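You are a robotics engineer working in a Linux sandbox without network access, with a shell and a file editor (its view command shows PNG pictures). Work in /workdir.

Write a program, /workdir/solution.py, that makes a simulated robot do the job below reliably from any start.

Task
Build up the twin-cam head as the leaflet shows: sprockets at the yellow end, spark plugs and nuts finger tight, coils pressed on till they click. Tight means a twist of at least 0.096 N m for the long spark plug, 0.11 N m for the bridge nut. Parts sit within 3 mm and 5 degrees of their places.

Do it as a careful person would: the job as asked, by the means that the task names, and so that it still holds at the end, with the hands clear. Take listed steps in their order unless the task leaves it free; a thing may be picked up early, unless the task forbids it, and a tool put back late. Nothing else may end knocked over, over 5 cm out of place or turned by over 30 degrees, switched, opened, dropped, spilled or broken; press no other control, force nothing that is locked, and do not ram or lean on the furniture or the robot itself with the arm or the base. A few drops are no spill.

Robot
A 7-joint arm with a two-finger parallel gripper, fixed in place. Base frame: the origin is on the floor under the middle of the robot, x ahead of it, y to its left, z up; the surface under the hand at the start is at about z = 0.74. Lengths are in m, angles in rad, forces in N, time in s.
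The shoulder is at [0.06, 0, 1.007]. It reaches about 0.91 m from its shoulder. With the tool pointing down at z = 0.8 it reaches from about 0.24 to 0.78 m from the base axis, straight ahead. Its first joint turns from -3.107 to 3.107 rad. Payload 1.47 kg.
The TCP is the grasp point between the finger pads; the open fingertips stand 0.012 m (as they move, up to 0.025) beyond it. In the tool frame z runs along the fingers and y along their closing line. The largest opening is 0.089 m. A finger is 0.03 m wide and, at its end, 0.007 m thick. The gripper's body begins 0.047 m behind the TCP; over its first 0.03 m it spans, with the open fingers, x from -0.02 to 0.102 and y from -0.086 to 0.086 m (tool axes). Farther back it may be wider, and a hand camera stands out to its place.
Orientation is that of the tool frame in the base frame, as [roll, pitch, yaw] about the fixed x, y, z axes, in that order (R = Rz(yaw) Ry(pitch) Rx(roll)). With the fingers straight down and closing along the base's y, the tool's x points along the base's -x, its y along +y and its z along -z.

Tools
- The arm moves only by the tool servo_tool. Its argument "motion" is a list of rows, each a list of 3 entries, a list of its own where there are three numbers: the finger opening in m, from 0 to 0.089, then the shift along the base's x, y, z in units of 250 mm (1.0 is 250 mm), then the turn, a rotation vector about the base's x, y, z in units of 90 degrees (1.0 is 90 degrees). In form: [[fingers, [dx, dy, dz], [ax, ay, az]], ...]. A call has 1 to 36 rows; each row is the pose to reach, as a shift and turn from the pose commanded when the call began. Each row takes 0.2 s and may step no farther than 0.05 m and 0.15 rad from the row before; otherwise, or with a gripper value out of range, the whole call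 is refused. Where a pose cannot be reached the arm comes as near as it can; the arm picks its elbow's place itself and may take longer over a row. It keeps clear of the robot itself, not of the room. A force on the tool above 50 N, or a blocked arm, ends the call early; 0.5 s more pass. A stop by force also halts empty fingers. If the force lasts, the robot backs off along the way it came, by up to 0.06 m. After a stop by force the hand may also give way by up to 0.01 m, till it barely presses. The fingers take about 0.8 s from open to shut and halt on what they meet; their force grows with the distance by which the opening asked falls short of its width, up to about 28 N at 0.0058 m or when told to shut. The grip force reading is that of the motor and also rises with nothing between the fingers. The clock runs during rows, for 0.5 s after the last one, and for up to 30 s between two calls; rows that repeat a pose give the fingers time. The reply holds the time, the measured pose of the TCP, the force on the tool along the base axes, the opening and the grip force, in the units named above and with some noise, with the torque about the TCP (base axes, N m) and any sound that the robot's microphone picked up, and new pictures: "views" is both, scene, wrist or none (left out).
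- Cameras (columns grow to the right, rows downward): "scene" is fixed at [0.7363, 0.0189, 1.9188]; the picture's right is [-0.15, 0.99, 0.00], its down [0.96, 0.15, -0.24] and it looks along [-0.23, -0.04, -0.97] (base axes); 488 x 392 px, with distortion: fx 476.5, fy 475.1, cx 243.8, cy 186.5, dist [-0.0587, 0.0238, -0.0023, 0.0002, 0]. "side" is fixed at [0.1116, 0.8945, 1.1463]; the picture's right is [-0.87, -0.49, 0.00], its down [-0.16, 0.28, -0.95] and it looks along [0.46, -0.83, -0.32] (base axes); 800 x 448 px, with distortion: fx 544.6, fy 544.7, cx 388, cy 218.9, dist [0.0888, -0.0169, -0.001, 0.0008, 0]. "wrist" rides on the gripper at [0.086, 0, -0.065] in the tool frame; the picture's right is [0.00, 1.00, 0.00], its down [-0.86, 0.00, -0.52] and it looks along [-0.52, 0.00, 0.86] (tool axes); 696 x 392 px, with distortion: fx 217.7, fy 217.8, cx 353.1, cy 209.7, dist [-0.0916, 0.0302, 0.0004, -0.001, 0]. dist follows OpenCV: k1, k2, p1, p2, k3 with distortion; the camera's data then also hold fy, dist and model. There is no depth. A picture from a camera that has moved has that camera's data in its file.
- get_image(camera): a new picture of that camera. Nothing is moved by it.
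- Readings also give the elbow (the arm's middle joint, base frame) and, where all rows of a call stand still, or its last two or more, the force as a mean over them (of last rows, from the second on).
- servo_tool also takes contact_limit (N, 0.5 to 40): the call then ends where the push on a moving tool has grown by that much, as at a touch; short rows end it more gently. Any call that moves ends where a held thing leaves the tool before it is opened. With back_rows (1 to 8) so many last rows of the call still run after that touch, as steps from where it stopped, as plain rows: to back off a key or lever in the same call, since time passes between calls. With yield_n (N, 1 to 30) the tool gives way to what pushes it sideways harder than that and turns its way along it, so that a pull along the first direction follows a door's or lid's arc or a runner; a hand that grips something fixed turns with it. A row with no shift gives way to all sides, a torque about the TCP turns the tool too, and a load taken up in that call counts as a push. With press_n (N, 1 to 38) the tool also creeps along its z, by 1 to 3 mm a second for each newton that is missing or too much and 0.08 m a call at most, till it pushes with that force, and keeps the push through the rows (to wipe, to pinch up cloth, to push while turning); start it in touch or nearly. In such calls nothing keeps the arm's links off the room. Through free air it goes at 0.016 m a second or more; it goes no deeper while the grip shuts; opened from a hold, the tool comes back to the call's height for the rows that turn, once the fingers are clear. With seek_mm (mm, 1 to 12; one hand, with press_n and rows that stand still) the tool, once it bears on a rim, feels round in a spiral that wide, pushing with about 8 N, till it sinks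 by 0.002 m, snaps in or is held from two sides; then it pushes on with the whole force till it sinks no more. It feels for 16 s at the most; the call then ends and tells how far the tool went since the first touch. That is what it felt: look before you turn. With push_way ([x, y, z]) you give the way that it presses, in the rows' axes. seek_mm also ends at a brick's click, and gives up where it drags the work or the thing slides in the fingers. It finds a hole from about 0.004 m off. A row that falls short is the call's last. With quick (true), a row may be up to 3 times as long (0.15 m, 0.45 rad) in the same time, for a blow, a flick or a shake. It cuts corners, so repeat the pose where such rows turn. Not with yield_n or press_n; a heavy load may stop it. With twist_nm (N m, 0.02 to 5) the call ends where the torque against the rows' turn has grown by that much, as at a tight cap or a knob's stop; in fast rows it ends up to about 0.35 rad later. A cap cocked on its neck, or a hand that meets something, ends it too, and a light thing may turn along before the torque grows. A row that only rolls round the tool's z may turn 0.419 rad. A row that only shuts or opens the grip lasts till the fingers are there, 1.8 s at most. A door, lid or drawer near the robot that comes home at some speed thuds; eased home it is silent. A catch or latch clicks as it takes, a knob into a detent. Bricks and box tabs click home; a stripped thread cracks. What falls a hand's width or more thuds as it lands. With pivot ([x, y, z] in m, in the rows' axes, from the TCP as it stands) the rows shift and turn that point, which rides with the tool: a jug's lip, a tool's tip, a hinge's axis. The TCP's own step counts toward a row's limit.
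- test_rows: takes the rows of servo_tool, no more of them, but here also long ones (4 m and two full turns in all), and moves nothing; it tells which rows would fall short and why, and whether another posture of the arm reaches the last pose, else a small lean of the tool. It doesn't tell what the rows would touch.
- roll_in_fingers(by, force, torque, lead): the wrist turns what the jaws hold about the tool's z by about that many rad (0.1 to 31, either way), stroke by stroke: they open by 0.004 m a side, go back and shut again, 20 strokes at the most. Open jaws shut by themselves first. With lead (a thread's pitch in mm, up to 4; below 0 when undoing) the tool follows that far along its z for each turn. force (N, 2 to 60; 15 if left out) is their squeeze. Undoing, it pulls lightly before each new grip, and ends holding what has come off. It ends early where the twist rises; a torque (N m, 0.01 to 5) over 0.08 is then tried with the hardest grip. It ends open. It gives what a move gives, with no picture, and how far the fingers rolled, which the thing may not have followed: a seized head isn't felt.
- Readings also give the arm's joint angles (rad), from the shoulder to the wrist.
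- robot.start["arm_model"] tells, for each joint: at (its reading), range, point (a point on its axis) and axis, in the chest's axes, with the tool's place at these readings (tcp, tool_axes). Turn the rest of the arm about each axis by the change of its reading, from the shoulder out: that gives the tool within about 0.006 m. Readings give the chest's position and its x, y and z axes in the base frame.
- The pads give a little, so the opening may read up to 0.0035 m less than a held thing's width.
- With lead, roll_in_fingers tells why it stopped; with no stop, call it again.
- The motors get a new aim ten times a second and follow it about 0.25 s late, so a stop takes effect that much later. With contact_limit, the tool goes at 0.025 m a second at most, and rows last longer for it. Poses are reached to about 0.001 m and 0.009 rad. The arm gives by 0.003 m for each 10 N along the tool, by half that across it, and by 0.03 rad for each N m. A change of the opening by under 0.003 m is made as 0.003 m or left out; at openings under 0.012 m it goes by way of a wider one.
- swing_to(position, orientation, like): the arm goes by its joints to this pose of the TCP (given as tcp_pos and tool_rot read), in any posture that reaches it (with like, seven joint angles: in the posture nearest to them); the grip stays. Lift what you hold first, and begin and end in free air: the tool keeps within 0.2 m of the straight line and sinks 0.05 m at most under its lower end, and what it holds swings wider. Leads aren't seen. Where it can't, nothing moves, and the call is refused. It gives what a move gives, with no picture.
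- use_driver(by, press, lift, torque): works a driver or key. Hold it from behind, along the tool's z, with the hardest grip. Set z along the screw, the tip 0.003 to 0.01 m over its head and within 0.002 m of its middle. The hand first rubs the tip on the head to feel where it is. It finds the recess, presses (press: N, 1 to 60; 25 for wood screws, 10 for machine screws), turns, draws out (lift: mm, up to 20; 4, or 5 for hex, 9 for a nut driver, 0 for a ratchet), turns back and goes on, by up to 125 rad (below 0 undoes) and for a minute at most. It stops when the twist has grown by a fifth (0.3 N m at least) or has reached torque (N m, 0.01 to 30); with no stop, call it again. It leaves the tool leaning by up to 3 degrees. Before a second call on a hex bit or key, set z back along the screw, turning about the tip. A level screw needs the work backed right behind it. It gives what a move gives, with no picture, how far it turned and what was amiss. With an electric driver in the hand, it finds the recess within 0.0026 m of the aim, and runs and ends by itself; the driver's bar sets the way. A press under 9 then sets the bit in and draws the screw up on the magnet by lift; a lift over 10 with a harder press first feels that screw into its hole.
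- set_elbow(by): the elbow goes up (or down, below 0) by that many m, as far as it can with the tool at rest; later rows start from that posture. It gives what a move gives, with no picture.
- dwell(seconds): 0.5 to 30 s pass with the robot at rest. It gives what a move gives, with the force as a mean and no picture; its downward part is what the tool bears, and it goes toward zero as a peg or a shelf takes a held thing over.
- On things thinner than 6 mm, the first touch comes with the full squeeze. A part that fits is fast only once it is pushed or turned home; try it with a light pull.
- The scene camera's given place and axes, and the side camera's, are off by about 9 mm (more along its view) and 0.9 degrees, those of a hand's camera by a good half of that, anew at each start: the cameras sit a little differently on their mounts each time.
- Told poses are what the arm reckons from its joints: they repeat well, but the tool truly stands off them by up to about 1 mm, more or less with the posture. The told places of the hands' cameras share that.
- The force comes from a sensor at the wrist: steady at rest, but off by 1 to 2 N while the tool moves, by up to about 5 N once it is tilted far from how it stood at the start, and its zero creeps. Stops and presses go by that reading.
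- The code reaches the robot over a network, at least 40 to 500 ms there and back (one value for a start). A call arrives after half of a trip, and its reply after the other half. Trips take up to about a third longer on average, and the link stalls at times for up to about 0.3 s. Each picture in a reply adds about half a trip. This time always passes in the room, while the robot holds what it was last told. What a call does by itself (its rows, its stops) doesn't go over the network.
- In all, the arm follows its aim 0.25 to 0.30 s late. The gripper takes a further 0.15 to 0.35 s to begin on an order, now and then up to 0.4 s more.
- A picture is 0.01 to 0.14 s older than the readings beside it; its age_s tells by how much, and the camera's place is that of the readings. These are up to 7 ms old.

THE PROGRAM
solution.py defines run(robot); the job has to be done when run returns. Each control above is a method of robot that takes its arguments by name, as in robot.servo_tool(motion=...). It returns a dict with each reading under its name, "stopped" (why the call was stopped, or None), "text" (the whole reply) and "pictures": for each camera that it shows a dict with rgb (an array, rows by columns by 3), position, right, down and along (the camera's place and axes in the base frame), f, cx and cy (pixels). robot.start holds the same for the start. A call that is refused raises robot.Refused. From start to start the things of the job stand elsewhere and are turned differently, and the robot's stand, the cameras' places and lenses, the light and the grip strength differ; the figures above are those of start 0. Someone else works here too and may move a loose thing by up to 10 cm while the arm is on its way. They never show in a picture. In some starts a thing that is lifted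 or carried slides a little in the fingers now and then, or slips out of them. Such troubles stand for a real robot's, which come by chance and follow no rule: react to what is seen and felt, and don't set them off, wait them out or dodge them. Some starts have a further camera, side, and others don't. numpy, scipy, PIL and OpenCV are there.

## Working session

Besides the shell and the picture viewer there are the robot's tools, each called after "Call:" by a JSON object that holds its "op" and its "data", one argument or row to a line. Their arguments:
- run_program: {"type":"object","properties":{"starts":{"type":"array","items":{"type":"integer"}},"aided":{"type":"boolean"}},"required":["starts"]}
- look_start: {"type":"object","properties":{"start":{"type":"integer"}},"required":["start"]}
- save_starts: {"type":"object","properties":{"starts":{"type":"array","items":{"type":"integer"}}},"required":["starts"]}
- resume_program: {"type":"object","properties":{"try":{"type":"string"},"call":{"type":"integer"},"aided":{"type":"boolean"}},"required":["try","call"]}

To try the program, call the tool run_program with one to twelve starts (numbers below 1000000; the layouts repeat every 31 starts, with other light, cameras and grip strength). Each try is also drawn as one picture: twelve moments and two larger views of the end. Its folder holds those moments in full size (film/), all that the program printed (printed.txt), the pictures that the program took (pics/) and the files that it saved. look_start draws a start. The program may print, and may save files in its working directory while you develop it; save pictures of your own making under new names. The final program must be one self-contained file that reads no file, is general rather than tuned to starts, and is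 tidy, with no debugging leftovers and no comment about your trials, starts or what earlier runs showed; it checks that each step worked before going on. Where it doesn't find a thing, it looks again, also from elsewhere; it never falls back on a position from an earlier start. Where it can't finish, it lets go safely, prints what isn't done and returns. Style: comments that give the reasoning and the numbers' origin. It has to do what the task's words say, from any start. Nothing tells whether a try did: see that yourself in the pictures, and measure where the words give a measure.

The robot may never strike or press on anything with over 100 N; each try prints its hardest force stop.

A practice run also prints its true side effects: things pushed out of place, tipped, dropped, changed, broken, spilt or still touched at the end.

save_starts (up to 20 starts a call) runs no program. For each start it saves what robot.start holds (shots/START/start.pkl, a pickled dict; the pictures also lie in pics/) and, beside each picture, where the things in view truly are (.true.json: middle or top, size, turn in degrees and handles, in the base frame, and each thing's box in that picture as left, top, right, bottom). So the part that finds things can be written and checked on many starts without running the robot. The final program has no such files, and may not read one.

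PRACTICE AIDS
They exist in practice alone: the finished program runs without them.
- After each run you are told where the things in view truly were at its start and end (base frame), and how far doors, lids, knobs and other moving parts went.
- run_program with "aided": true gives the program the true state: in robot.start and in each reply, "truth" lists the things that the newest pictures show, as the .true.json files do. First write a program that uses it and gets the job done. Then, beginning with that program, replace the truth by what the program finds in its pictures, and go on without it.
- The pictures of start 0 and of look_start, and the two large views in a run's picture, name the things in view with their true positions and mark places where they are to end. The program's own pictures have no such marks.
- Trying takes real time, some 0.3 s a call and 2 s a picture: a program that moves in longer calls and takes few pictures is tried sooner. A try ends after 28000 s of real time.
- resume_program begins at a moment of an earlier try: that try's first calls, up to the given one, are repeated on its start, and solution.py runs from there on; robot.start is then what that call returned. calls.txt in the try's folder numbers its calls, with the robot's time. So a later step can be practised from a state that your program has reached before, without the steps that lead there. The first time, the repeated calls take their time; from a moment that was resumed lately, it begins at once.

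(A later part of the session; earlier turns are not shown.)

```bash
cd /workdir && sed -n 1,520p core.py
```

```text
"""Builds up the twin-cam head in the leaflet's order: plugs, tappets, camshafts, bridges, nuts, coils.

All seeing is done with the wrist camera. Every thing has a small model: a colour pattern that finds it
in pictures laid flat onto the table, edges that fix its pose, and solids that the hand has to keep clear
of. Sizes were measured in close pictures and are written in mm; poses are 4 x 4 matrices in m.
"""
import heapq
from contextlib import suppress
from dataclasses import dataclass, field, replace
from functools import cached_property, lru_cache
from itertools import islice, product, takewhile

import cv2
import numpy as np
from scipy import fft, ndimage, sparse
from scipy.optimize import least_squares
from scipy.sparse.csgraph import dijkstra
from scipy.spatial.transform import Rotation

MM = 0.001
DEG = np.pi / 180
X, Y, Z = np.eye(3)
inv = np.linalg.inv
norm = np.linalg.norm


class Trouble(Exception):
    """A step did not work out."""


class Short(Trouble):
    """The arm could not take a pose from the posture it was in."""


class Gone(Trouble):
    """A thing is not where it was expected."""

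    def __init__(self, thing):
        super().__init__(f"the {thing.kind.name} is not where it was expected")
        self.thing = thing


class Missing(Exception):
    """A thing is nowhere to be seen."""


# ---------------------------------------------------------------- frames and solids

def pose(position=(0, 0, 0), rotation=(0, 0, 0)):
    T = np.eye(4)
    T[:3, :3] = Rotation.from_rotvec(rotation).as_matrix()
    T[:3, 3] = position
    return T


def shift(x=0.0, y=0.0, z=0.0):
    return pose((x * MM, y * MM, z * MM))


def raised(T, mm):
    return shift(z=mm) @ T


def turn(axis, angle):
    return pose(rotation=axis * angle)


def nudged(T, step):
    """T moved by six numbers in its own frame: a shift and a rotation vector."""
    return T @ pose(step[:3], step[3:])


def apply(T, points):
    return points @ T[:3, :3].T + T[:3, 3]


def spin(A, B):
    """The rotation vector, in base axes, that takes A's orientation to B's."""
    return Rotation.from_matrix(B[:3, :3] @ A[:3, :3].T).as_rotvec()


def between(A, B, share):
    T = pose(rotation=spin(A, B) * share) @ A
    T[:3, 3] = A[:3, 3] + share * (B[:3, 3] - A[:3, 3])
    return T


def heading(T):
    return np.arctan2(T[1, 0], T[0, 0])


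def apart(A, B):
    return norm(A[:3, 3] - B[:3, 3])


def wrapped(angle):
    return (angle + np.pi) % (2 * np.pi) - np.pi


def unit(v):
    return v / (norm(v, axis=-1, keepdims=True) + 1e-12)


# A solid is (pose, half sizes, whether it is a cylinder about its own z).

def box(x, y, z):
    spans = np.sort(np.array([x, y, z], float)) * MM
    return pose(spans.mean(1)), (spans[:, 1] - spans[:, 0]) / 2, False


def post(radius, z, x=0, y=0):
    return shift(x, y, np.mean(z)), np.array([radius, radius, abs(z[1] - z[0]) / 2]) * MM, True


def shaft(radius, x):
    return placed(turn(Y, np.pi / 2), [post(radius, x)])[0]


def placed(T, solids):
    return [(T @ S, half, is_round) for S, half, is_round in solids]


def distance(points, solids, horizon=0.03):
    """Signed distance from each point to the nearest solid, exact up to the horizon."""
    nearest, points = np.full(len(points), horizon), points.T.copy()
    low, high = points.min(1) - horizon, points.max(1) + horizon
    for S, half, is_round in solids:
        extent = np.abs(S[:3, :3]) @ half
        if max(*(low - S[:3, 3] - extent), *(S[:3, 3] - extent - high)) > 0:
            continue
        q = np.abs(S[:3, :3].T @ (points - S[:3, 3:]))
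        d = np.array([np.sqrt(q[0] ** 2 + q[1] ** 2), q[2]]) - half[1:, None] if is_round else q - half[:, None]
        near = np.flatnonzero(d.max(0) < nearest)
        d = d[:, near]
        nearest[near] = np.minimum(nearest[near], norm(np.maximum(d, 0), axis=0) + np.minimum(d.max(0), 0))
    return nearest


def skin(solids, step):
    """Points all over the solids' faces, about a step apart."""
    points = []
    for S, half, is_round in solids:
        grid = np.stack(np.meshgrid(*[np.linspace(-1, 1, int(2 * h / step) + 2) for h in half]), -1).reshape(-1, 3)
        grid = grid[np.abs(grid).max(1) > 0.999]
        if is_round:
            grid[:, :2] = unit(grid[:, :2]) * np.abs(grid[:, :2]).max(1, keepdims=True)
        points.append(apply(S, grid * half))
    return np.vstack(points)


# ---------------------------------------------------------------- the hand

TIP = 25.0                 # mm from the TCP to the fingertips at openings up to 30 mm
OPEN = 0.089
DOWN = turn(X, np.pi)      # fingers down, camera toward the base's +x


def tip_length(gap):
    """The fingers ride on 55 mm links, so their tips draw back from 25 to 12 mm as they open."""
    return np.sqrt(55 ** 2 - (gap / MM / 2 - 9) ** 2) - 30


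@lru_cache(maxsize=None)
def hand_points(gap_mm):
    """Points on what the camera sees of the hand, and on the rest of it, in the tool frame."""
    tip, inner = tip_length(gap_mm * MM), gap_mm / 2
    fingers, links = [], []
    for s in (-1, 1):
        fingers += [box((-15, 15), (s * inner, s * (inner + 8)), (tip - 4, tip)),
                    box((-15, 15), (s * inner, s * (inner + 11.5)), (tip - 42, tip - 5))]
        links += [box((-15, 15), (s * (inner + 2), s * (inner + 24)), (tip - 56, tip - 38)),
                  box((-15, 15), (s * (inner + 5), s * (inner + 48)), (tip - 75, tip - 52))]
    palm = [box((-26, 37), (-52, 52), (-78, -47))]
    body = [box((-38, 38), (-52, 52), (-150, -78)), box((-62, -38), (-18, 18), (-120, -78))]
    camera = [box((68, 110), (-18, 18), (-97, -50)), box((38, 85), (-9, 9), (-128, -75))]
    # No stud fits between points that are 7 mm apart.
    return (np.vstack([skin(fingers, 0.004), skin(links + palm, 0.007)]),
            np.vstack([skin(body + camera, 0.007), skin([post(50, (-300, -150))], 0.014)]))


# ---------------------------------------------------------------- models of the things

COLOURS = ("light", "blue", "yellow", "rosy", "green", "wood", "brass", "red", "grey", "dark")


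def edge(points, tangents, normals, colour, rising, radius=0.0):
    """Rows of point, tangent, normal, limb radius, colour and whether that rises (1) or falls (-1) along the normal.

    With 0, any change of that colour or of brightness will do."""
    rows = np.zeros((len(points), 12))
    rows[:, :3], rows[:, 3:6], rows[:, 6:9] = points * MM, tangents, normals
    rows[:, 9:] = radius * MM, COLOURS.index(colour), rising
    return rows


def ring(centre, radius, colour, rising, count=24, flare=0):
    """A level circle; flare tips its normals up or down, for the rim of an end face that may be seen from the side."""
    t = np.arange(count) * 2 * np.pi / count
    out = np.c_[np.cos(t), np.sin(t), 0 * t]
    return edge(centre + radius * out, np.cross(Z, out), out + flare * Z, colour, rising)


def hoop(centre, axis, radius, toward, colour, rising, angles):
    """Points round a cylinder, where one material follows another along its axis."""
    t = np.array(angles)[:, None] * DEG
    out = np.cos(t) * toward + np.sin(t) * np.cross(axis, toward)
    return edge(centre + radius * out, np.cross(axis, out), axis, colour, rising)


def line(a, b, normal, colour, rising, count):
    return edge(np.linspace(a, b, count), unit(np.subtract(b, a)), normal, colour, rising)


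def rectangle(x, y, z, colour, rising, count):
    """The four sides of a level face, short of its corners."""
    return np.vstack([line((x[0] + 2, at, z), (x[1] - 2, at, z), out, colour, rising, count) for at, out in zip(y, (-Y, Y))]
                     + [line((at, y[0] + 2, z), (at, y[1] - 2, z), out, colour, rising, count) for at, out in zip(x, (-X, X))])


def limbs(a, b, radius, colour, rising, count):
    """The two outlines of a cylinder; where they lie on it depends on the view."""
    return np.vstack([edge(np.linspace(a, b, count), unit(np.subtract(b, a)), 0, colour, rising, r)
                      for r in (radius, -radius)])


def patch(x, y):
    axes = [np.linspace(*span, int(abs(span[1] - span[0]) / 1.5) + 2) for span in (x, y)]
    return np.stack(np.meshgrid(*axes), -1).reshape(-1, 2) * MM


def disc(outer, inner=0, x=0, y=0):
    points = patch((-outer, outer), (-outer, outer))
    r = norm(points, axis=1) / MM
    return points[(r >= inner) & (r <= outer)] + (x * MM, y * MM)


def border(x, y, start=3, width=6):
    """A band round a rectangle."""
    points = patch(np.add(x, (-start - width, start + width)), np.add(y, (-start - width, start + width)))
    outside = np.abs(points / MM - (np.mean(x), np.mean(y))) - (np.ptp(x) / 2, np.ptp(y) / 2)
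    return points[outside.max(1) >= start]


@dataclass(eq=False)
class Kind:
    """How a part looks while it lies one way up, or, with stances, after a fall.

    pattern: (colour, mm over its support, weight, patches) as seen from above; a good match scores near 1.
    rest, stance: the origin's height over the support, and the orientation at yaw 0.
    turns: yaws (degrees) that look different from each other.
    loose: how far the pose may be from a match, as x, y, z (mm) and roll, pitch, yaw (degrees) in level axes.
    stances: the orientations in which it can come to rest."""
    name: str
    solids: list
    pattern: list
    rest: float = 0
    stance: np.ndarray = field(default_factory=pose)
    turns: int = 360
    edges: np.ndarray = None
    loose: tuple = (5, 5, 0.4, 0, 0, 0)
    least: float = 0.45
    count: int = 1
    part: "Kind" = None
    stances: tuple = ()

    def __post_init__(self):
        self.part = self.part or self

    @cached_property
    def hull(self):
        return skin(self.solids, 0.006)


ON_ITS_SIDE, UPSIDE_DOWN = turn(Y, np.pi / 2), turn(X, np.pi)


def both(*values):
    return [s * v for v in values for s in (-1, 1)]


# The head's frame lies in the middle of its deck: x toward the yellow end, y toward the exhaust side.
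DECK = 80
BORES = list(product(both(22, 58), both(45)))
WELLS = [(x, 0) for x in both(40)]
STUDS = list(product(both(92), both(68.5)))
DRAINS = list(product(both(73.5), both(19)))
HEAD = Kind(
    "head", rest=DECK, turns=180, loose=(5, 5, 0.4, 0, 0, 3), least=0.5,
    solids=[box((-103, 103), (-83, 83), (-DECK, 0))] + placed(shift(z=-40), [shaft(17, (-124, -100))])
    + [box((s * 83, s * 101), (-80, 80), (0, 27)) for s in (-1, 1)]
    + [box((-101, 101), (s * 73, s * 81), (0, 3)) for s in (-1, 1)]
    + [post(4, (27, 60), *at) for at in STUDS] + [post(14, (0, 4), *at) for at in WELLS],
    pattern=[("grey", DECK, 0.6, [patch((-98, 98), (-76, 76))]),
             ("grey", DECK, -0.3, [border((-103, 103), (-83, 83), 8)]),
             ("light", DECK, 0.8, [disc(20, 16, *at) for at in BORES] + [disc(13, 9, *at) for at in WELLS]),
             ("light", DECK, -0.8, [disc(13.5, 9, *at) for at in BORES] + [disc(6, 0, *at) for at in WELLS] * 4)],
    edges=np.vstack([ring((*at, 0), 14.4, "light", 1) for at in BORES]
                    + [ring((*at, 0), 4.5, "light", 1, 12) for at in DRAINS]
                    + [ring((*at, 4), 7.15, "light", 1, 16) for at in WELLS]))

TAPPET = Kind(
    "tappet", rest=13, turns=0, count=8, solids=[post(14, (-13, 13))],
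    pattern=[("grey", 26, 1.1, [disc(12)]), ("grey", 26, -1.6, [disc(22, 17)])],
    edges=np.vstack([ring((0, 0, 13), 13.9, "grey", -1, 32), ring((0, 0, 13), 11.7, "light", 1, 32)]))

NUT = Kind(
    "nut", rest=6, turns=0, count=4, least=0.3, solids=[post(9, (-6, -5)), post(7.2, (-5, 6))],
    pattern=[("brass", 6, 1.2, [disc(7)]), ("brass", 6, -2.0, [disc(19, 13)])],
    edges=np.vstack([ring((0, 0, 6), 4, "yellow", 1), ring((0, 0, -5.2), 9, "yellow", -1)]))

PLUG = Kind(
    "spark plug", rest=48, turns=0, count=2, least=0.3, loose=(5, 5, 0.4, 0.7, 0.7, 0),
    solids=[post(7, (-41, -24)), post(9.4, (-24, -3)), post(5.5, (-3, 33)), post(3, (33, 41))],
    pattern=[(colour, h, weight, [points]) for h in (50, 62, 74) for colour, weight, points in
             (("grey", 0.3, disc(4)), ("grey", -0.35, disc(18, 12)), ("blue", 0.15, disc(4)), ("blue", -0.15, disc(18, 12)))],
    edges=np.vstack([limbs((0, 0, 1), (0, 0, 31), 5.5, "blue", -1, 16), limbs((0, 0, 35), (0, 0, 40), 3, "blue", 0, 4),
                     ring((0, 0, 41), 3, "blue", 0, 12)]))

BRIDGE = Kind(
    "bridge", rest=11, turns=180, count=2, loose=(5, 5, 0.4, 0, 0, 3),
    solids=[box((-80, 80), (-9, 9), (-11, 11)), box((-50, 50), (-3, 3), (11, 14))],
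    pattern=[("grey", 22, 0.9, [patch((-78, 78), (-6, 6))]), ("grey", 22, -0.8, [patch((-80, 80), (s * 14, s * 19)) for s in (-1, 1)]),
             ("grey", 22, -0.2, [patch((s * 84, s * 90), (-7, 7)) for s in (-1, 1)]),
             ("light", 22, 0.25, [patch((s * 52, s * 61), (-5, 5)) for s in (-1, 1)]),
             ("light", 22, -0.25, [disc(3, 0, x) for x in both(68.5)])],
    edges=np.vstack([ring((x, 0, 11), 4.5, "light", 1) for x in both(68.5)]
                    + [line((-76, 9 * s, 11), (76, 9 * s, 11), s * Y, "grey", -1, 20) for s in (-1, 1)]
                    + [line((80 * s, -6, 11), (80 * s, 6, 11), s * X, "grey", -1, 5) for s in (-1, 1)]))

# A camshaft's frame lies between the middle lobes, x toward the sprocket, the lobes' noses level.
SPROCKET = 35.5             # radius
LOBES = both(22, 58)
NECKS = [(-78, -67), (-49, -31), (-13, 13), (31, 49), (67, 76)]
LOBE_CIRCLES = [(x, y * np.sign(x), radius) for x in LOBES for y, radius in ((0, 15), (15.7, 6.3))]


def lobe_rims(x):
    """The rims of a lobe's two faces: base circle, nose, and the flanks, which touch both at 56 degrees from the nose."""
    angles = np.r_[np.linspace(-56, 56, 5), [56] * 5, np.linspace(56, 304, 12), [304] * 5] * DEG
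    nose = np.r_[[1] * 5, np.linspace(1, 0, 7)[1:-1], [0] * 12, np.linspace(0, 1, 7)[1:-1]][:, None]
    out = np.sign(x) * np.c_[0 * angles, np.cos(angles), np.sin(angles)]
    points = x * X + (15 - 8.7 * nose) * out + 15.7 * nose * np.sign(x) * Y
    return np.vstack([edge(points + 6.1 * s * X, np.cross(X, out), out + s * X, "light", 0) for s in (-1, 1)])


def camshaft(name, has_phaser):
    solids = [shaft(9.2, (-105, 112)), shaft(12, (-105, -80)), shaft(16, (78, 106)), shaft(SPROCKET, (112, 118)),
              shaft(27, (118, 135)) if has_phaser else shaft(6, (118, 124)), shaft(6, (118, 141 if has_phaser else 124))]
    solids += [placed(shift(x, y), [shaft(radius, (-6.1, 6.1))])[0] for x, y, radius in LOBE_CIRCLES]
    solids += [placed(shift(x, 7.8 * np.sign(x)), [shaft(10.6, (-6.1, 6.1))])[0] for x in LOBES]
    pattern = [("grey", 42, 0.55, [patch((-100, 105), (-6, 6))]), ("grey", 38, -0.5, [patch((-100, 75), (s * 24, s * 29)) for s in (-1, 1)]),
               ("light", 50, 0.45, [patch((x - 5, x + 5), (-7, 7)) for x in LOBES + both(92)]),
               ("light", 46, -0.45, [patch((a + 2, b - 2), (-6, 6)) for a, b in NECKS]),
               ("dark", 42, 0.3, [patch((112, 118), (-30, 30))]),
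               ("brass", 50, 0.15 if has_phaser else -0.3, [patch((122, 134), (-20, 20))])]
    edges = [limbs((a, 0, 0), (b, 0, 0), 9.2, "light", 1, (b - a) // 3) for a, b in NECKS]
    edges += [hoop((x + 6.1 * s, 0, 0), s * X, 14.9, Z, "light", -1, range(-24, 25, 12)) for x in LOBES for s in (-1, 1)]
    return Kind(name, solids, pattern, rest=36, edges=np.vstack(edges), loose=(5, 5, 10, 0, 6, 3))


CAMSHAFTS = INLET, EXHAUST = camshaft("inlet camshaft", True), camshaft("exhaust camshaft", False)

# A coil's frame lies at its middle, z toward its head, x toward the connector.
ROUND = range(0, 360, 15)
COIL = Kind(
    "coil", rest=16, count=2, loose=(6, 6, 8, 0, 10, 3), stance=ON_ITS_SIDE @ turn(Z, np.pi),
    solids=[post(10.75, (-47, -2)), post(11.2, (-2, 25)), box((-16, 16), (-13, 13), (26, 46)),
            box((-13, 13), (-16, 16), (26, 46)), box((16, 27), (-8, 8), (29, 43))],
    pattern=[("red", 16, 0.75, [patch((-44, -5), (-7, 7))]), ("red", 16, -0.6, [border((-47, -2), (-11, 11))]),
             ("grey", 18, 0.3, [patch((1, 44), (-8, 8))]), ("wood", 18, -0.2, [patch((1, 44), (-8, 8))])],
    edges=np.vstack([limbs((0, 0, -45), (0, 0, -5), 10.75, "rosy", -1, 16), limbs((0, 0, 1), (0, 0, 22), 11.2, "light", 1, 7),
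                     hoop((0, 0, -2), Z, 11, X, "rosy", -1, ROUND), hoop((0, 0, -47), -Z, 10.5, X, "rosy", -1, ROUND)]))
STANDING_COIL = replace(
    COIL, rest=59, stance=pose(), turns=0, loose=(5, 5, 5, 2, 2, 0), least=0.5,
    edges=np.vstack([COIL.edges, rectangle((-12, 12), (-12, 12), 47, "light", 0, 8), rectangle((16, 27), (-8, 8), 43, "light", 0, 5)]),
    pattern=[("grey", 104, 0.5, [disc(13)]), ("grey", 104, -0.4, [disc(36, 29)]), ("red", 24, 1.0, [disc(9)]),
             ("red", 24, -1.0, [disc(40, 30)])])

LYING_PLUG = replace(
    PLUG, rest=8, stance=ON_ITS_SIDE, turns=360, least=0.45,
    pattern=[("grey", 10, 0.8, [patch((-38, 34), (-3.5, 3.5))]), ("grey", 10, -0.8, [patch((-40, 40), (s * 13, s * 18)) for s in (-1, 1)]),
             ("light", 10, 0.3, [patch((0, 28), (-3, 3))]), ("light", 10, -0.3, [patch((-39, -26), (-4, 4))])])
LOOKS = {INLET: [INLET], EXHAUST: [EXHAUST], BRIDGE: [BRIDGE], COIL: [COIL, STANDING_COIL], PLUG: [PLUG, LYING_PLUG],
         TAPPET: [TAPPET], NUT: [NUT]}


def fallen(part, stances, yaws, edges):
    """After a fall a thing may lie any way up and on any background, so all its edges count."""
    return replace(part, edges=np.vstack(edges), loose=(6, 6, 6, 10 * (part is not COIL), 10, 10),
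                   stances=tuple(turn(Z, yaw * DEG) @ stance for stance in stances
                                 for yaw in (yaws if abs(stance[2, 2]) < 0.5 or part.turns else (0,))))


FACES = [turn(X, k * np.pi / 2) for k in range(4)]
FALLEN = {kind.part: kind for kind in [
    fallen(TAPPET, [pose(), ON_ITS_SIDE], range(0, 180, 30),
           [ring((0, 0, 13 * s), 13.9, "grey", 0, 32, s) for s in (-1, 1)] + [ring((0, 0, 13 * s), 11.9, "light", 1) for s in (-1, 1)]
           + [limbs((0, 0, -11), (0, 0, 11), 14, "grey", 0, 10)]),
    fallen(NUT, [pose(), UPSIDE_DOWN, ON_ITS_SIDE], range(0, 360, 30),
           [ring((0, 0, 6 * s), 4, "yellow", 1, 16) for s in (-1, 1)] + [limbs((0, 0, -3), (0, 0, 5), 6.9, "yellow", -1, 6),
            ring((0, 0, -5.5), 8.8, "yellow", -1, flare=-1), ring((0, 0, 6), 6.9, "yellow", -1, 16, 1)]),
    fallen(PLUG, [ON_ITS_SIDE], (0, 180),
           [limbs((0, 0, 0), (0, 0, 30), 5.5, "grey", 0, 12), limbs((0, 0, -39), (0, 0, -26), 7, "light", 1, 8),
            limbs((0, 0, -23), (0, 0, -18), 9.4, "grey", 0, 3), limbs((0, 0, 35), (0, 0, 40), 3, "grey", 0, 3),
            hoop((0, 0, -41), -Z, 6.5, X, "light", 1, ROUND), hoop((0, 0, -24), Z, 7.5, X, "light", 1, ROUND)]),
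    fallen(BRIDGE, FACES[:3], (0, 180),
           [ring((x, 0, z), 4.5, "light", 1) for x in both(68.5) for z in both(11)]
           + [line((-76, y, 11), (76, y, 11), (0, y, 11), "grey", 0, 20) for y in both(9)]
           + [line((a, y, -11), (b, y, -11), (0, y, -11), "grey", 0, (b - a) // 6) for y in both(9) for a, b in ((-78, -59), (-31, 31), (59, 78))]
           + [line((x, -6, -11), (x, 6, -11), X, "grey", 0, 4) for x in both(33, 57, 80)]
           + [line((x, -6, 11), (x, 6, 11), X, "grey", 0, 4) for x in both(80)]
           + [line((x, y, -8), (x, y, 8), X, "grey", 0, 4) for x in both(80) for y in both(9)]
           + [line((-48, y, 14), (48, y, 14), Y, "light", 0, 12) for y in both(3)]),
    fallen(COIL, [COIL.stance], (0, 180), [COIL.edges])]
    + [fallen(cam, [turn(X, roll * DEG) for roll in range(0, 360, 45)], (0, 180),
              [limbs((a, 0, 0), (b, 0, 0), 9.2, "light", 1, (b - a) // 5) for a, b in NECKS]
              + [limbs((x - 5, y, 0), (x + 5, y, 0), radius, "grey", 0, 5) for x, y, radius in LOBE_CIRCLES]
              + [lobe_rims(x) for x in LOBES])
       for cam in CAMSHAFTS]}

# What merely stands in the way.
TRAY = Kind("tray", [box((-121, 121), (-61, 61), (0, 16))], turns=180,
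            pattern=[("wood", 14, 1, [patch((-118, 118), (-58, 58))]), ("wood", 14, -0.8, [border((-120, 120), (-60, 60))])])
CRADLE = Kind("cradle", [box((-105, 105), (-85, 85), (0, 10))] + [box((s * 83, s * 102), (-72, 72), (0, 43)) for s in (-1, 1)],
              turns=180, least=0.35,
              pattern=[("green", 10, -1, [patch((-102, 102), (-82, 82))]), ("wood", 10, -0.8, [border((-105, 105), (-85, 85))]),
                       ("wood", 10, 0.6, [patch((-102, 102), (-82, 82))]),
                       ("wood", 43, 0.4, [patch((s * 85, s * 100), (-68, 68)) for s in (-1, 1)])])
RACK = Kind("rack", [box((-126, 0), (-29, 29), (0, 24)), box((0, 126), (-29, 29), (0, 12))] + [post(5, (12, 42), x) for x in (31, 95)],
            pattern=[("wood", 24, 0.5, [patch((-124, -2), (-26, 26))]), ("wood", 12, 0.5, [patch((2, 124), (-26, 26))]),
                     ("wood", 18, -0.8, [border((-126, 126), (-29, 29), 5)])]
            + [("grey", h, 0.15, [disc(4, 0, x) for x in (-96, -36)]) for h in (50, 62, 74)])      # the plugs in it
# An A3 sheet on a stand that leans back by 25 degrees; its frame lies in the middle of its lower edge, x behind it.
# Its foot is drawn out over the mat that it hides, or its drawings would be taken for things that lie there.
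LEAFLET = Kind("leaflet", placed(turn(Y, 25 * DEG), [box((-3, 6), (-213, 213), (0, 305))]) + [box((0, 400), (-213, 213), (0, 8))],
               pattern=[("grey", h, weight / 3, [patch(np.add(x, 0.466 * h), y) for y in ys]) for h in (10, 60, 120)
                        for weight, x, ys in ((1, (2, 8), [(-205, 205)]), (-0.6, (0, 8), [(-235, -215), (215, 235)]))]
               + [("grey", 4, -0.6, [patch((-14, -4), (-205, 205))])])


@dataclass(eq=False)
class Seat:
    """A place on the head. turns are the yaws that the thing may go on at; entry is how far (mm) it sinks
    from the first touch it can make; release is by how many mm the fingers open to leave it."""
    part: Kind
    pose: np.ndarray
    turns: tuple
    entry: float
    release: float


# In the leaflet's order. Heights over the deck follow from the sizes: the plug as it stands on its thread,
# the nut on the stud's tip, the coil as it hangs loose on the plug.
PLUG_SLIDE = 32             # mm of plain ceramic along which a plug may slide in the fingers, unseen
SEATS = ([Seat(PLUG, shift(*at, 33), ROUND, 38 + PLUG_SLIDE, 8) for at in WELLS]
         + [Seat(TAPPET, shift(*at, -1), ROUND, 14, 7) for at in BORES]
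         + [Seat(INLET, shift(0, -45, 27), (0,), 14, 8), Seat(EXHAUST, shift(0, 45, 27), (0,), 14, 8)]
         + [Seat(BRIDGE, shift(x, 0, 38.5) @ turn(Z, np.pi / 2), (0, 180), 33, 6) for x in both(92)]
         + [Seat(NUT, shift(*at, 63.2), ROUND, 3, 8) for at in STUDS]
         + [Seat(COIL, shift(*at, 74.5) @ turn(Z, -np.pi / 2), ROUND, 42, 12) for at in WELLS])
PITCH = 1.25                # mm, of both threads
# A thread's length in turns; the height on the part at which the fingertips hold its hexagon, and their gap to pass its corners.
THREADS = {PLUG: (4, -14, 24.5), NUT: (6, -1, 20)}
WHOLE_STROKE = 70 * DEG     # meets the flats wherever it begins, as they come every 60 degrees
HOME_TWIST = 0.16           # N m: about half as much again as is asked, to allow for the sensor
MOST_TWIST = 0.4            # N m: the pads ride over a nut's corners at 0.25 to 0.35


@dataclass(eq=False)
class Thing:
    kind: Kind
    pose: np.ndarray
    seat: Seat = None           # once it is on the head
    share: float = 0.0          # of its edges that matched when it was last examined
    rolled: float = 0.0         # rad that it has been screwed down
    refusals: int = 0           # how often no way was found to take it
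    is_squared: bool = False    # a coil that has been turned true on its plug
    has_clicked: bool = False
    tried: list = field(default_factory=list)       # poses that it has been gripped or put down at

    @property
    def part(self):
        return self.kind.part

    @property
    def solids(self):
        return placed(self.pose, self.kind.solids)

    def overlaps(self, other):
        """Two matches are of one thing if the main body of one reaches 3 mm into the other."""
        body = skin(self.solids[:1], 0.01)
        return distance(np.vstack([body, body.mean(0), self.pose[:3, 3]]), other.solids).min() < -0.003

    @property
    def axis(self):
        return self.pose[:3, 0 if self.part in (INLET, EXHAUST, BRIDGE) else 2]

    @property
    def stands(self):
        return abs(self.axis[2]) > 0.75

    @property
    def level(self):
        """Its frame, turned so that z points about up and, where it lies, x along it."""
        if self.part is BRIDGE:
            return max((self.pose @ R for R in FACES + [ON_ITS_SIDE, inv(ON_ITS_SIDE)]), key=lambda T: T[2, 2])
        if self.stands:
            return self.pose @ turn(X, np.pi * (self.axis[2] < 0))
        T, side = self.pose.copy(), unit(np.cross(Z, self.axis))
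        T[:3, :3] = np.c_[self.axis, side, np.cross(self.axis, side)]
        return T


# ---------------------------------------------------------------- pictures

def ramp(value, low, high):
    return np.clip((value - low) / (high - low), 0, 1)


class View:
```

```bash
cd /workdir && sed -n 520,960p core.py
```

```text
class View:
    """A wrist picture, split into colour maps, with the pose of the tool that took it."""

    def __init__(self, picture, tool, gap, eye):
        self.tool, self.gap, self.eye = tool, gap, eye
        self.rgb = picture["rgb"]
        self.size = np.array(self.rgb.shape[1::-1])
        self.told = pose(picture["position"])
        self.told[:3, :3] = Rotation.from_matrix(np.transpose([picture[k] for k in ("right", "down", "along")])).as_matrix()
        self.focal = np.array([picture["f"], picture.get("fy", picture["f"])])
        self.centre = np.array([picture["cx"], picture["cy"]])
        self.dist = picture.get("dist", [0] * 5)
        self.maps = eye.colour_maps(self.rgb)

    @property
    def camera(self):
        return nudged(self.told, self.eye.error)

    def project(self, points, camera=None):
        camera = self.camera if camera is None else camera
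        q = (points - camera[:3, 3]) @ camera[:3, :3]
        depth = np.maximum(q[..., 2], 1e-3)
        x, y = np.clip(q[..., 0] / depth, -4, 4), np.clip(q[..., 1] / depth, -4, 4)
        k1, k2, p1, p2, k3 = self.dist
        r2 = x * x + y * y
        gain = 1 + r2 * (k1 + r2 * (k2 + r2 * k3))
        bent = [x * gain + 2 * p1 * x * y + p2 * (r2 + 2 * x * x), y * gain + p1 * (r2 + 2 * y * y) + 2 * p2 * x * y]
        return np.stack(bent, -1) * self.focal + self.centre

    def colour(self, name, uv, how=cv2.INTER_LINEAR):
        return sample(self.maps[COLOURS.index(name)].astype(np.float32), uv, how)

    def unhidden(self, carried=None):
        """1 where neither the hand nor what it carries is in the way."""
        points = hand_points(round(self.gap / MM))[0]
        points = apply(self.tool, points if carried is None else np.vstack([points, carried]))
        depth = apply(inv(self.camera), points)[:, 2]
        radii = self.focal[0] * self.eye.doubt / np.maximum(depth, 0.02)
        mask = np.zeros(self.size[::-1], np.uint8)
        mask[3:-3, 3:-3] = 1
        for (u, v), radius in zip(self.project(points)[depth > 0.02], radii[depth > 0.02]):
            cv2.circle(mask, (int(u), int(v)), int(radius), 0, -1)
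        return mask


def sample(image, uv, how=cv2.INTER_LINEAR):
    uv = np.asarray(uv, np.float32)
    return cv2.remap(image, uv[..., 0], uv[..., 1], how)


class Eye:
    """What is learnt about the wrist camera: how it sits on its mount, and its colour cast."""

    def __init__(self):
        self.error = np.zeros(6)
        self.doubt = 0.012          # m by which the fingers' outline is widened; smaller once calibrated
        self.mat = np.array([84.0, 110.0, 105.0])

    def colour_maps(self, rgb):
        """Materials are told apart by log ratios to the green mat's colour, which cancels exposure and cast."""
        sharp = rgb.astype(np.float32) + 5
        soft = cv2.GaussianBlur(sharp, (0, 0), 0.7)
        r, g, b = np.moveaxis(soft[::3, ::3], -1, 0)
        on_mat = (r < 0.86 * g) & (b > 0.8 * g) & (b < 1.08 * g) & (g > 50)
        if on_mat.mean() > 0.05:
            self.mat = np.median(soft[::3, ::3][on_mat], axis=0)
        r, g, b = np.moveaxis(np.log(soft / self.mat.astype(np.float32)), -1, 0)
        redness, yellowness = r - g - 0.25, g - b + 0.085      # both are 0 on bare metal
        green, warm = ramp(-redness, 0.04, 0.2), ramp(yellowness, 0.08, 0.2)
        red, brass = ramp(redness - 0.4 * yellowness, 0.18, 0.5), ramp(yellowness, 0.38, 0.6)
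        grey = (1 - green) * (1 - warm) * (1 - red)
        ruddy, light, blue = np.moveaxis(sharp / (2 * self.mat).astype(np.float32), -1, 0)
        wood, dark = warm * (1 - green) * (1 - brass) * (1 - red), ramp(-g, 0.2, 0.7) * (1 - green)
        maps = [light, blue, 0.8 * ruddy - blue, ruddy - 1.5 * light, green * (1 - brass), wood, brass * (1 - red), red, grey, dark]
        return np.stack(maps).astype(np.float16)


class Plan:
    """Pictures laid flat onto level planes and averaged: only what lies at a plane's height stays sharp."""
    CELL = 0.002

    def __init__(self, views, table, low, high):
        self.views, self.table, self.low = views, table, np.array(low, float)
        self.shape = tuple(fft.next_fast_len(int(n), True) for n in (np.array(high) - low) / self.CELL)
        self.grid = self.low + np.moveaxis(np.indices(self.shape), 0, -1) * self.CELL
        self.masks = [view.unhidden() for view in views]
        self.layers = {}

    def cells(self, points):
        cells = np.rint((points[..., :2] - self.low) / self.CELL).astype(int)
        return tuple(np.moveaxis(np.clip(cells, 0, np.array(self.shape) - 1), -1, 0))

    def layer(self, colour, height):
        if (colour, height) not in self.layers:
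            coarse = self.grid[::4, ::4]
            points = np.dstack([coarse, np.full(coarse.shape[:2], self.table + height * MM)])
            cells = np.moveaxis(np.indices(self.shape)[::-1], 0, -1) / 4
            total, weights = np.zeros(self.shape, np.float32), np.full(self.shape, 1e-4, np.float32)
            for view, mask in zip(self.views, self.masks):
                rays = view.camera[:3, 3] - points
                # Steep views count most: in them tall things hide least.
                steep = np.maximum(rays[..., 2] / norm(rays, axis=-1), 0) ** 6
                fine = sample(np.dstack([view.project(points), steep]).astype(np.float32), cells)
                weight = fine[..., 2] * sample(mask, fine[..., :2], cv2.INTER_NEAREST)
                total += weight * view.colour(colour, fine[..., :2])
                weights += weight
            self.layers[colour, height] = total / weights
        return self.layers[colour, height]

    def score(self, kind, places, lift):
        """The pattern's score at places given as rows of x, y, yaw."""
        total = 0
        for colour, height, weight, patches in kind.pattern:
            points = np.vstack(patches)
            points = points[::1 + len(points) // 500] @ (1, 1j)
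            at = (places[:, :1] + 1j * places[:, 1:2] + np.exp(1j * places[:, 2:]) * points - self.low @ (1, 1j)) / self.CELL
            total = total + weight * sample(self.layer(colour, height + lift), np.dstack([at.imag, at.real])).mean(1)
        return total

    def match(self, kind, allowed=True, lift=0, most=None):
        """The best separate matches of a kind's pattern, as (score, pose)."""
        step = 8 * DEG
        best, best_yaw = np.full(self.shape, -9.0), np.zeros(self.shape)
        spectra = {(c, h): fft.rfft2(self.layer(c, h + lift)) for c, h, _, _ in kind.pattern}
        for yaw in np.arange(0, max(kind.turns, 1) * DEG, step):
            kernels = {key: np.zeros(self.shape, np.float32) for key in spectra}
            for colour, height, weight, patches in kind.pattern:
                at = -np.exp(1j * yaw) * (np.vstack(patches) @ (1, 1j)) / self.CELL
                cells = tuple(np.rint(v).astype(int) % n for v, n in zip((at.real, at.imag), self.shape))
                np.add.at(kernels[colour, height], cells, weight / len(at))
            score = fft.irfft2(sum(spectra[key] * fft.rfft2(kernels[key]) for key in spectra), self.shape)
            best_yaw[score > best] = yaw
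            best = np.maximum(best, score)
        best = np.where(allowed, best, -9)
        found = []
        for _ in range(most or kind.count + 3):
            cell = np.unravel_index(best.argmax(), self.shape)
            if best[cell] < 0.6 * kind.least:
                break
            place = np.r_[self.grid[cell], best_yaw[cell]]
            for scale in (1, 0.5, 0.25):
                places = place + scale * np.array(list(product(*[range(-2, 3)] * 3))) * (
                    self.CELL, self.CELL, step / 4 if kind.turns else 0)
                scores = self.score(kind, places, lift)
                place = places[scores.argmax()]
            T = pose((*place[:2], self.table + (kind.rest + lift) * MM), Z * place[2]) @ kind.stance
            best[self.under(placed(T, kind.solids), 0.006)] = -9
            best[norm(self.grid - self.grid[cell], axis=-1) < 0.012] = -9
            if scores.max() >= kind.least:
                found.append((scores.max(), T))
        return sorted(found, key=lambda match: -match[0])

    def under(self, solids, margin):
        """The cells beneath the solids."""
        covered = np.zeros(self.shape, np.uint8)
        for solid in solids:
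            cells = (skin([solid], np.max(solid[1]) / 2)[:, :2] - self.low) / self.CELL
            cv2.fillConvexPoly(covered, cv2.convexHull(np.rint(cells[:, ::-1]).astype(np.int32)), 1)
        return cv2.distanceTransform(1 - covered, cv2.DIST_L2, 3) <= margin / self.CELL


def outline(kind, T, viewpoint):
    """The kind's edge points in its own frame, with limbs where they lie as seen from the viewpoint."""
    points, tangents, normals, radius = np.split(kind.edges[:, :10].copy(), (3, 6, 9), axis=1)
    to_camera = apply(inv(T), viewpoint) - points
    to_camera -= tangents * np.sum(to_camera * tangents, 1, keepdims=True)
    sine = np.abs(radius) / norm(to_camera, axis=1, keepdims=True)
    side = np.sign(radius) * np.cross(tangents, unit(to_camera))
    rim = side * np.sqrt(1 - np.minimum(sine, 1) ** 2) + unit(to_camera) * sine
    return points + np.abs(radius) * rim, tangents, np.where(radius != 0, rim, normals)


def in_sight(view, mask, points, solids):
    """Which points are in the picture, with neither the mask nor a solid before them."""
    rays = points[:, None] + unit(view.camera[:3, 3] - points)[:, None] * np.r_[2:10:2, 10:90:5][:, None] * MM
    free = distance(rays.reshape(-1, 3), solids, 0.001).reshape(len(points), -1).min(1) > -0.0006
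    return free & (sample(mask, view.project(points)[None], cv2.INTER_NEAREST)[0] > 0)


def find_edges(view, mask, kind, T, solids, reach):
    """Looks across each visible model edge, up to reach pixels, for the picture's edge.

    Returns the model points that found one, where they found it, the direction looked along, and how many looked."""
    own, tangents, normals = outline(kind, T, view.camera[:3, 3])
    points = apply(T, own)
    uv = view.project(points)
    across = unit(view.project(apply(T, own + 1e-4 * tangents)) - uv)[:, ::-1] * (1, -1)
    lean = np.sum(across * (view.project(apply(T, own + 1e-4 * normals)) - uv), 1)
    across *= np.sign(lean)[:, None]
    seen = in_sight(view, mask, points, solids)
    offsets = np.arange(-reach - 1, reach + 1.01, 0.25)
    scans = uv[:, None] + offsets[:, None] * across[:, None]
    colours, rising = kind.edges[:, 10].astype(int), kind.edges[:, 11:]
    profiles = np.zeros((len(COLOURS), *scans.shape[:2]))
    for colour in {0, *colours}:
        profiles[colour] = view.colour(COLOURS[colour], scans, cv2.INTER_CUBIC)
    slopes = profiles[..., 6:] - profiles[..., :-6]
    slope = slopes[colours, np.arange(len(own))]
    # Noise passes twice as easily for an edge of either sign, so that has to be stronger.
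    slope = np.where(rising == 0, np.maximum(np.abs(slope), np.abs(slopes[0])) - 0.02, slope * rising)
    left, middle, right, offsets = slope[:, :-2], slope[:, 1:-1], slope[:, 2:], offsets[4:-4]
    strength = np.where((middle >= left) & (middle >= right), middle, 0)
    best = np.arange(len(own)), np.argmax(strength * np.exp(-(offsets / reach) ** 2), 1)
    offset = offsets[best[1]] + 0.125 * (left - right)[best] / ((left + right - 2 * middle)[best] - 1e-9)
    found = seen & (strength[best] > 0.03)
    return own[found], (uv + offset[:, None] * across)[found], across[found], seen.sum()


def softened(misses, scale):
    """Misses beyond the scale belong to some other edge, and count for less and less (Cauchy's loss)."""
    return np.sign(misses) * scale * np.sqrt(np.log1p((misses / scale) ** 2))


def fit(kind, T, views, loose=None, axes=None, obstacles=(), carried=None, start=6.0, calibrate=False):
    """Moves T, within what is loose, till the model's edges lie on the pictures' edges.

    Returns the pose and the share of the visible edge that matches to a pixel. loose counts along T's own axes
    or the given ones; start is how far (mm) the edges may be off at first. With calibrate, the camera's place
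    on its mount is fitted too."""
    axes = T if axes is None else axes
    spread = np.array(kind.loose if loose is None else loose) * np.repeat([MM, DEG], 3)
    spread = np.r_[spread, np.repeat([0.008, 0.02], 3) * calibrate]
    free, eye = spread > 0, views[0].eye
    first_error, masks = eye.error.copy(), [view.unhidden(carried) for view in views]

    def unpack(x):
        step = np.zeros(12)
        step[free] = x * spread[free]
        return nudged(axes, step[:6]) @ inv(axes) @ T, first_error + step[6:]

    def misses(x):
        moved, error = unpack(x)
        return np.concatenate([np.sum((view.project(apply(moved, own), nudged(view.told, error)) - uv) * across, 1)
                               for view, (own, uv, across, _) in zip(views, finds)])

    x = np.zeros(free.sum())
    for share in (1, 0.6, 0.35, 0.2, 0):
        now, eye.error = unpack(x)
        solids = placed(now, kind.solids) + list(obstacles)
        reaches = [np.clip(share * start * MM * view.focal[0] / apart(view.camera, now), 1.5, 14) for view in views]
        finds = [find_edges(view, mask, kind, now, solids, reach) for view, mask, reach in zip(views, masks, reaches)]
        x = least_squares(lambda x: np.r_[softened(misses(x), max(reaches) / 3), x], x, ftol=1e-4, xtol=1e-4).x
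    now, eye.error = unpack(x)
    return now, np.sum(np.abs(misses(x)) < 1) / max(sum(find[3] for find in finds), 12)


def turned_to_connector(T, views):
    """A coil's pose, turned so that its neck, its grey connector and its head's black sides match best, and how well they do.

    Its red boot looks the same from both ends, so a lying coil is also tried end for end about the boot's middle."""
    neck = np.outer(np.arange(2, 44, 3) * MM, Z)
    connector = skin([box((19, 27), (-8, 8), (31, 43))], 0.004)
    side = skin([box((16, 16), (-10, 10), (31, 43))], 0.004)
    sides = np.vstack([apply(turn(Z, k * np.pi / 2), side) for k in (1, 2, 3)])
    masks = [view.unhidden() for view in views]

    def score(T):
        total = 0
        for view, mask in zip(views, masks):
            uv = view.project(apply(T, neck))[None]
            total += np.mean((np.maximum(view.colour("grey", uv), view.colour("dark", uv)) - 0.5) * sample(mask, uv))
            for points, solids, sign in ((connector, COIL.solids[:-1], -1), (sides, COIL.solids, 1)):
                points = apply(T, points)
                uv = view.project(points)[None]
                black = ramp(-view.colour("light", uv), -0.42, -0.27)
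                fits = view.colour("grey", uv) * (1 - black) if sign < 0 else black
                total += np.mean((fits - 0.5) * in_sight(view, mask, points, placed(T, solids)))
        return total / len(views)

    ends = [T] if T[2, 2] > 0.75 else [T, T @ shift(z=-49) @ UPSIDE_DOWN]
    best = max((end @ turn(Z, angle * DEG) for end, angle in product(ends, range(0, 360, 10))), key=score)
    return best, score(best)


def turned_to_shim(T, views):
    """A tappet's pose with z toward its shim, which is evenly lit from some side; the hollow always shows floor and wall.

    Between the darkest and the brightest twentieth there is a fifth at most on a shim, and two fifths in a hollow."""
    def unevenness(T):
        face = apply(T @ shift(z=13), np.pad(disc(9.5), ((0, 0), (0, 1))))
        levels = [np.percentile(view.colour("light", view.project(face)[None]), (5, 95))
                  for view in views if unit(view.camera[:3, 3] - T[:3, 3]) @ T[:3, 2] > 0.3]
        return min([(high - low) / (high + 0.1) for low, high in levels], default=0.33)

    return min(T, T @ UPSIDE_DOWN, key=unevenness)


def turned_to_sprocket(T, views):
    """A camshaft's pose with x toward the end that shows the dark sprocket and no mat: its lobes are the same both ways round."""
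    def darkness(T):
        face = apply(T @ shift(x=115), np.pad(disc(33, 20), ((0, 0), (1, 0))))
        pixels = [view.project(face)[None] for view in views]
        return sum(np.mean((view.colour("dark", uv) - view.colour("green", uv) / 2) * sample(view.unhidden(), uv))
                   for view, uv in zip(views, pixels))

    return max(T, T @ turn(Z, np.pi), key=darkness)


# ---------------------------------------------------------------- the arm

SHOULDER = np.array([0.06, 0.0, 1.007])
UPPER_ARM, FOREARM, REACH = 0.298, 0.351, 0.91      # lengths are from the robot's arm model
WRIST_BEHIND, WRIST_BESIDE = 0.247, 0.076           # from the TCP and the tool's axis
EASY_TWIST, FULL_TWIST = 152, 173                   # degrees; near the last joint's end at 175 the elbow swings out
CAMERA = pose((0.0865, 0, -0.065), Y * -31.1 * DEG) @ turn(Z, np.pi / 2)      # in the tool frame


def outward(T):
    return unit((T[:3, 3] - SHOULDER) * (1, 1, 0))


def bearing(T):
    return np.arctan2(T[1, 3] - SHOULDER[1], T[0, 3] - SHOULDER[0])


def twist(T):
    """About the last joint's angle: 0 with the camera on the side away from the robot."""
    ahead = unit(np.cross(T[:3, 2], np.cross(Z, outward(T))))
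    return np.arctan2(-T[:3, 1] @ ahead, T[:3, 0] @ ahead)


def wrist(T):
    """From the shoulder to the wrist joint."""
    return T[:3, 3] - SHOULDER - WRIST_BEHIND * T[:3, 2] + WRIST_BESIDE * unit(np.cross(np.cross(Z, outward(T)), T[:3, 2]))


def overreach(T):
    """1 if the pose is too far out, -1 if the elbow would fold back toward the post behind the robot, else 0."""
    x, y, z = apply(inv(T), SHOULDER)       # at full stretch the wrist joint lies on the shoulder's side of the hand
    if np.hypot(z + WRIST_BEHIND, np.hypot(x, y) - WRIST_BESIDE) > UPPER_ARM + FOREARM - 0.011:
        return 1
    span = wrist(T)
    return -int(span @ outward(T) < 0.1 + 0.5 * max(span[2], 0) or span[0] < 0.02)


def posture(T):
    """Joint angles with the elbow straight above the line from shoulder to wrist (law of cosines)."""
    span, out = wrist(T), outward(T)
    length, slope = norm(span), np.arctan2(span @ out, span[2])
    at_shoulder, at_wrist = (np.arccos(np.clip((a * a + length ** 2 - b * b) / (2 * a * length), -1, 1))
                             for a, b in ((UPPER_ARM, FOREARM), (FOREARM, UPPER_ARM)))
    second, fourth = slope - at_shoulder - 0.177, at_shoulder + at_wrist + 0.4      # both links are cranked
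    sixth = np.arctan2(T[:3, 2] @ out, T[2, 2]) % (2 * np.pi) - second - fourth
    return [float(q) for q in (np.arctan2(span[1], span[0]), second, 0, fourth, 0, sixth, twist(T))]


def arm_points(T):
    """Points along the underside of the wrist joint and the forearm, which come low when the hand leans outward."""
    second = posture(T)[1] + 0.177
    elbow = UPPER_ARM * (np.sin(second) * outward(T) + np.cos(second) * Z)
    beside = np.cross(Z, outward(T))
    return np.vstack([SHOULDER + np.linspace(wrist(T), elbow, 8) + offset
                      for offset in (-0.055 * Z, 0.07 * beside - 0.03 * Z, -0.07 * beside - 0.03 * Z)])


def in_reach(T, most_twist=EASY_TWIST):
    """A sideways lean uses up some of the last joint's range.

    To bend the wrist far backward, the arm winds its other joints up to their ends."""
    sideways = np.arcsin(abs(T[:3, 2] @ np.cross(Z, outward(T))))
    return overreach(T) == 0 and abs(twist(T)) + sideways < most_twist * DEG and posture(T)[5] > -0.4


def is_approachable(T, most_twist):
    return all(in_reach(near, most_twist) for near in (T, raised(T, 40), T @ shift(z=-60)))


def within_reach(T):
    """The pose, drawn in or out no more than the reach asks."""
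    for _ in range(60):
        if not overreach(T):
            break
        T = pose(-0.005 * overreach(T) * outward(T)) @ T
    return T


def climb(T, height):
    """Waypoints from T up to a height, as straight as the reach allows."""
    path = [T]
    while path[-1][2, 3] < height - 1e-6:
        path.append(within_reach(raised(path[-1], min(40, (height - path[-1][2, 3]) / MM))))
    return path


def about_base(angle):
    return pose(SHOULDER) @ turn(Z, angle) @ pose(-SHOULDER)


def untwisted(T):
    """The pose with the first and the last joint at 0."""
    return about_base(-bearing(T)) @ T @ turn(Z, -twist(T))


def blend(A, B, share, first_joint):
    """A pose between A and B as the joints pass it, which is never across the last joint's end."""
    return (about_base(first_joint) @ between(untwisted(A), untwisted(B), share)
            @ turn(Z, twist(A) + share * (twist(B) - twist(A))))


def arc(A, B):
    """Waypoints from A to B, round the base."""
    steps = apart(A, B) / 0.035, abs(twist(B) - twist(A)) / 0.25, norm(spin(untwisted(A), untwisted(B))) / 0.12
    return [blend(A, B, s, bearing(A) + s * (bearing(B) - bearing(A))) for s in np.linspace(0, 1, int(max(steps)) + 2)[1:]]


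class Arm:
    """The robot's controls, with poses as matrices. Rows are steps from the measured pose, which takes out sag."""

    def __init__(self, robot):
        self.robot, self.eye = robot, Eye()
        self.opening = OPEN         # as asked for
        self.holding = False
        self.heard = ""
        self.note(robot.start)

    def note(self, reply):
        self.reply, self.gap = reply, reply["finger_gap"]
        self.tool = pose(reply["tcp_pos"], Rotation.from_euler("xyz", reply["tool_rot"]).as_rotvec())
        self.heard += "".join(line for line in reply["text"].splitlines() if line.startswith("heard"))
        if self.holding and (self.gap < 0.004 or "left the tool" in reply["text"]):
            self.holding = False
            raise Trouble("it slipped out of the fingers")
        return reply["stopped"]

    def call(self, control, **arguments):
        """Returns why the call was stopped, if it was."""
        try:
            return self.note(getattr(self.robot, control)(**arguments))
        except self.robot.Refused as refusal:
            raise Short(str(refusal)) from None

    def send(self, poses, origin, openings=None, **options):
        openings = openings or [self.opening] * len(poses)
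        rows = [[float(opening), ((T[:3, 3] - origin[:3, 3]) / 0.25).tolist(), (spin(origin, T) / (np.pi / 2)).tolist()]
                for opening, T in zip(openings, poses)]
        self.opening = openings[-1]
        return self.call("servo_tool", motion=rows, **options)

    def stay(self, rows=1, **options):
        return self.send([self.tool] * rows, self.tool, **options)
```

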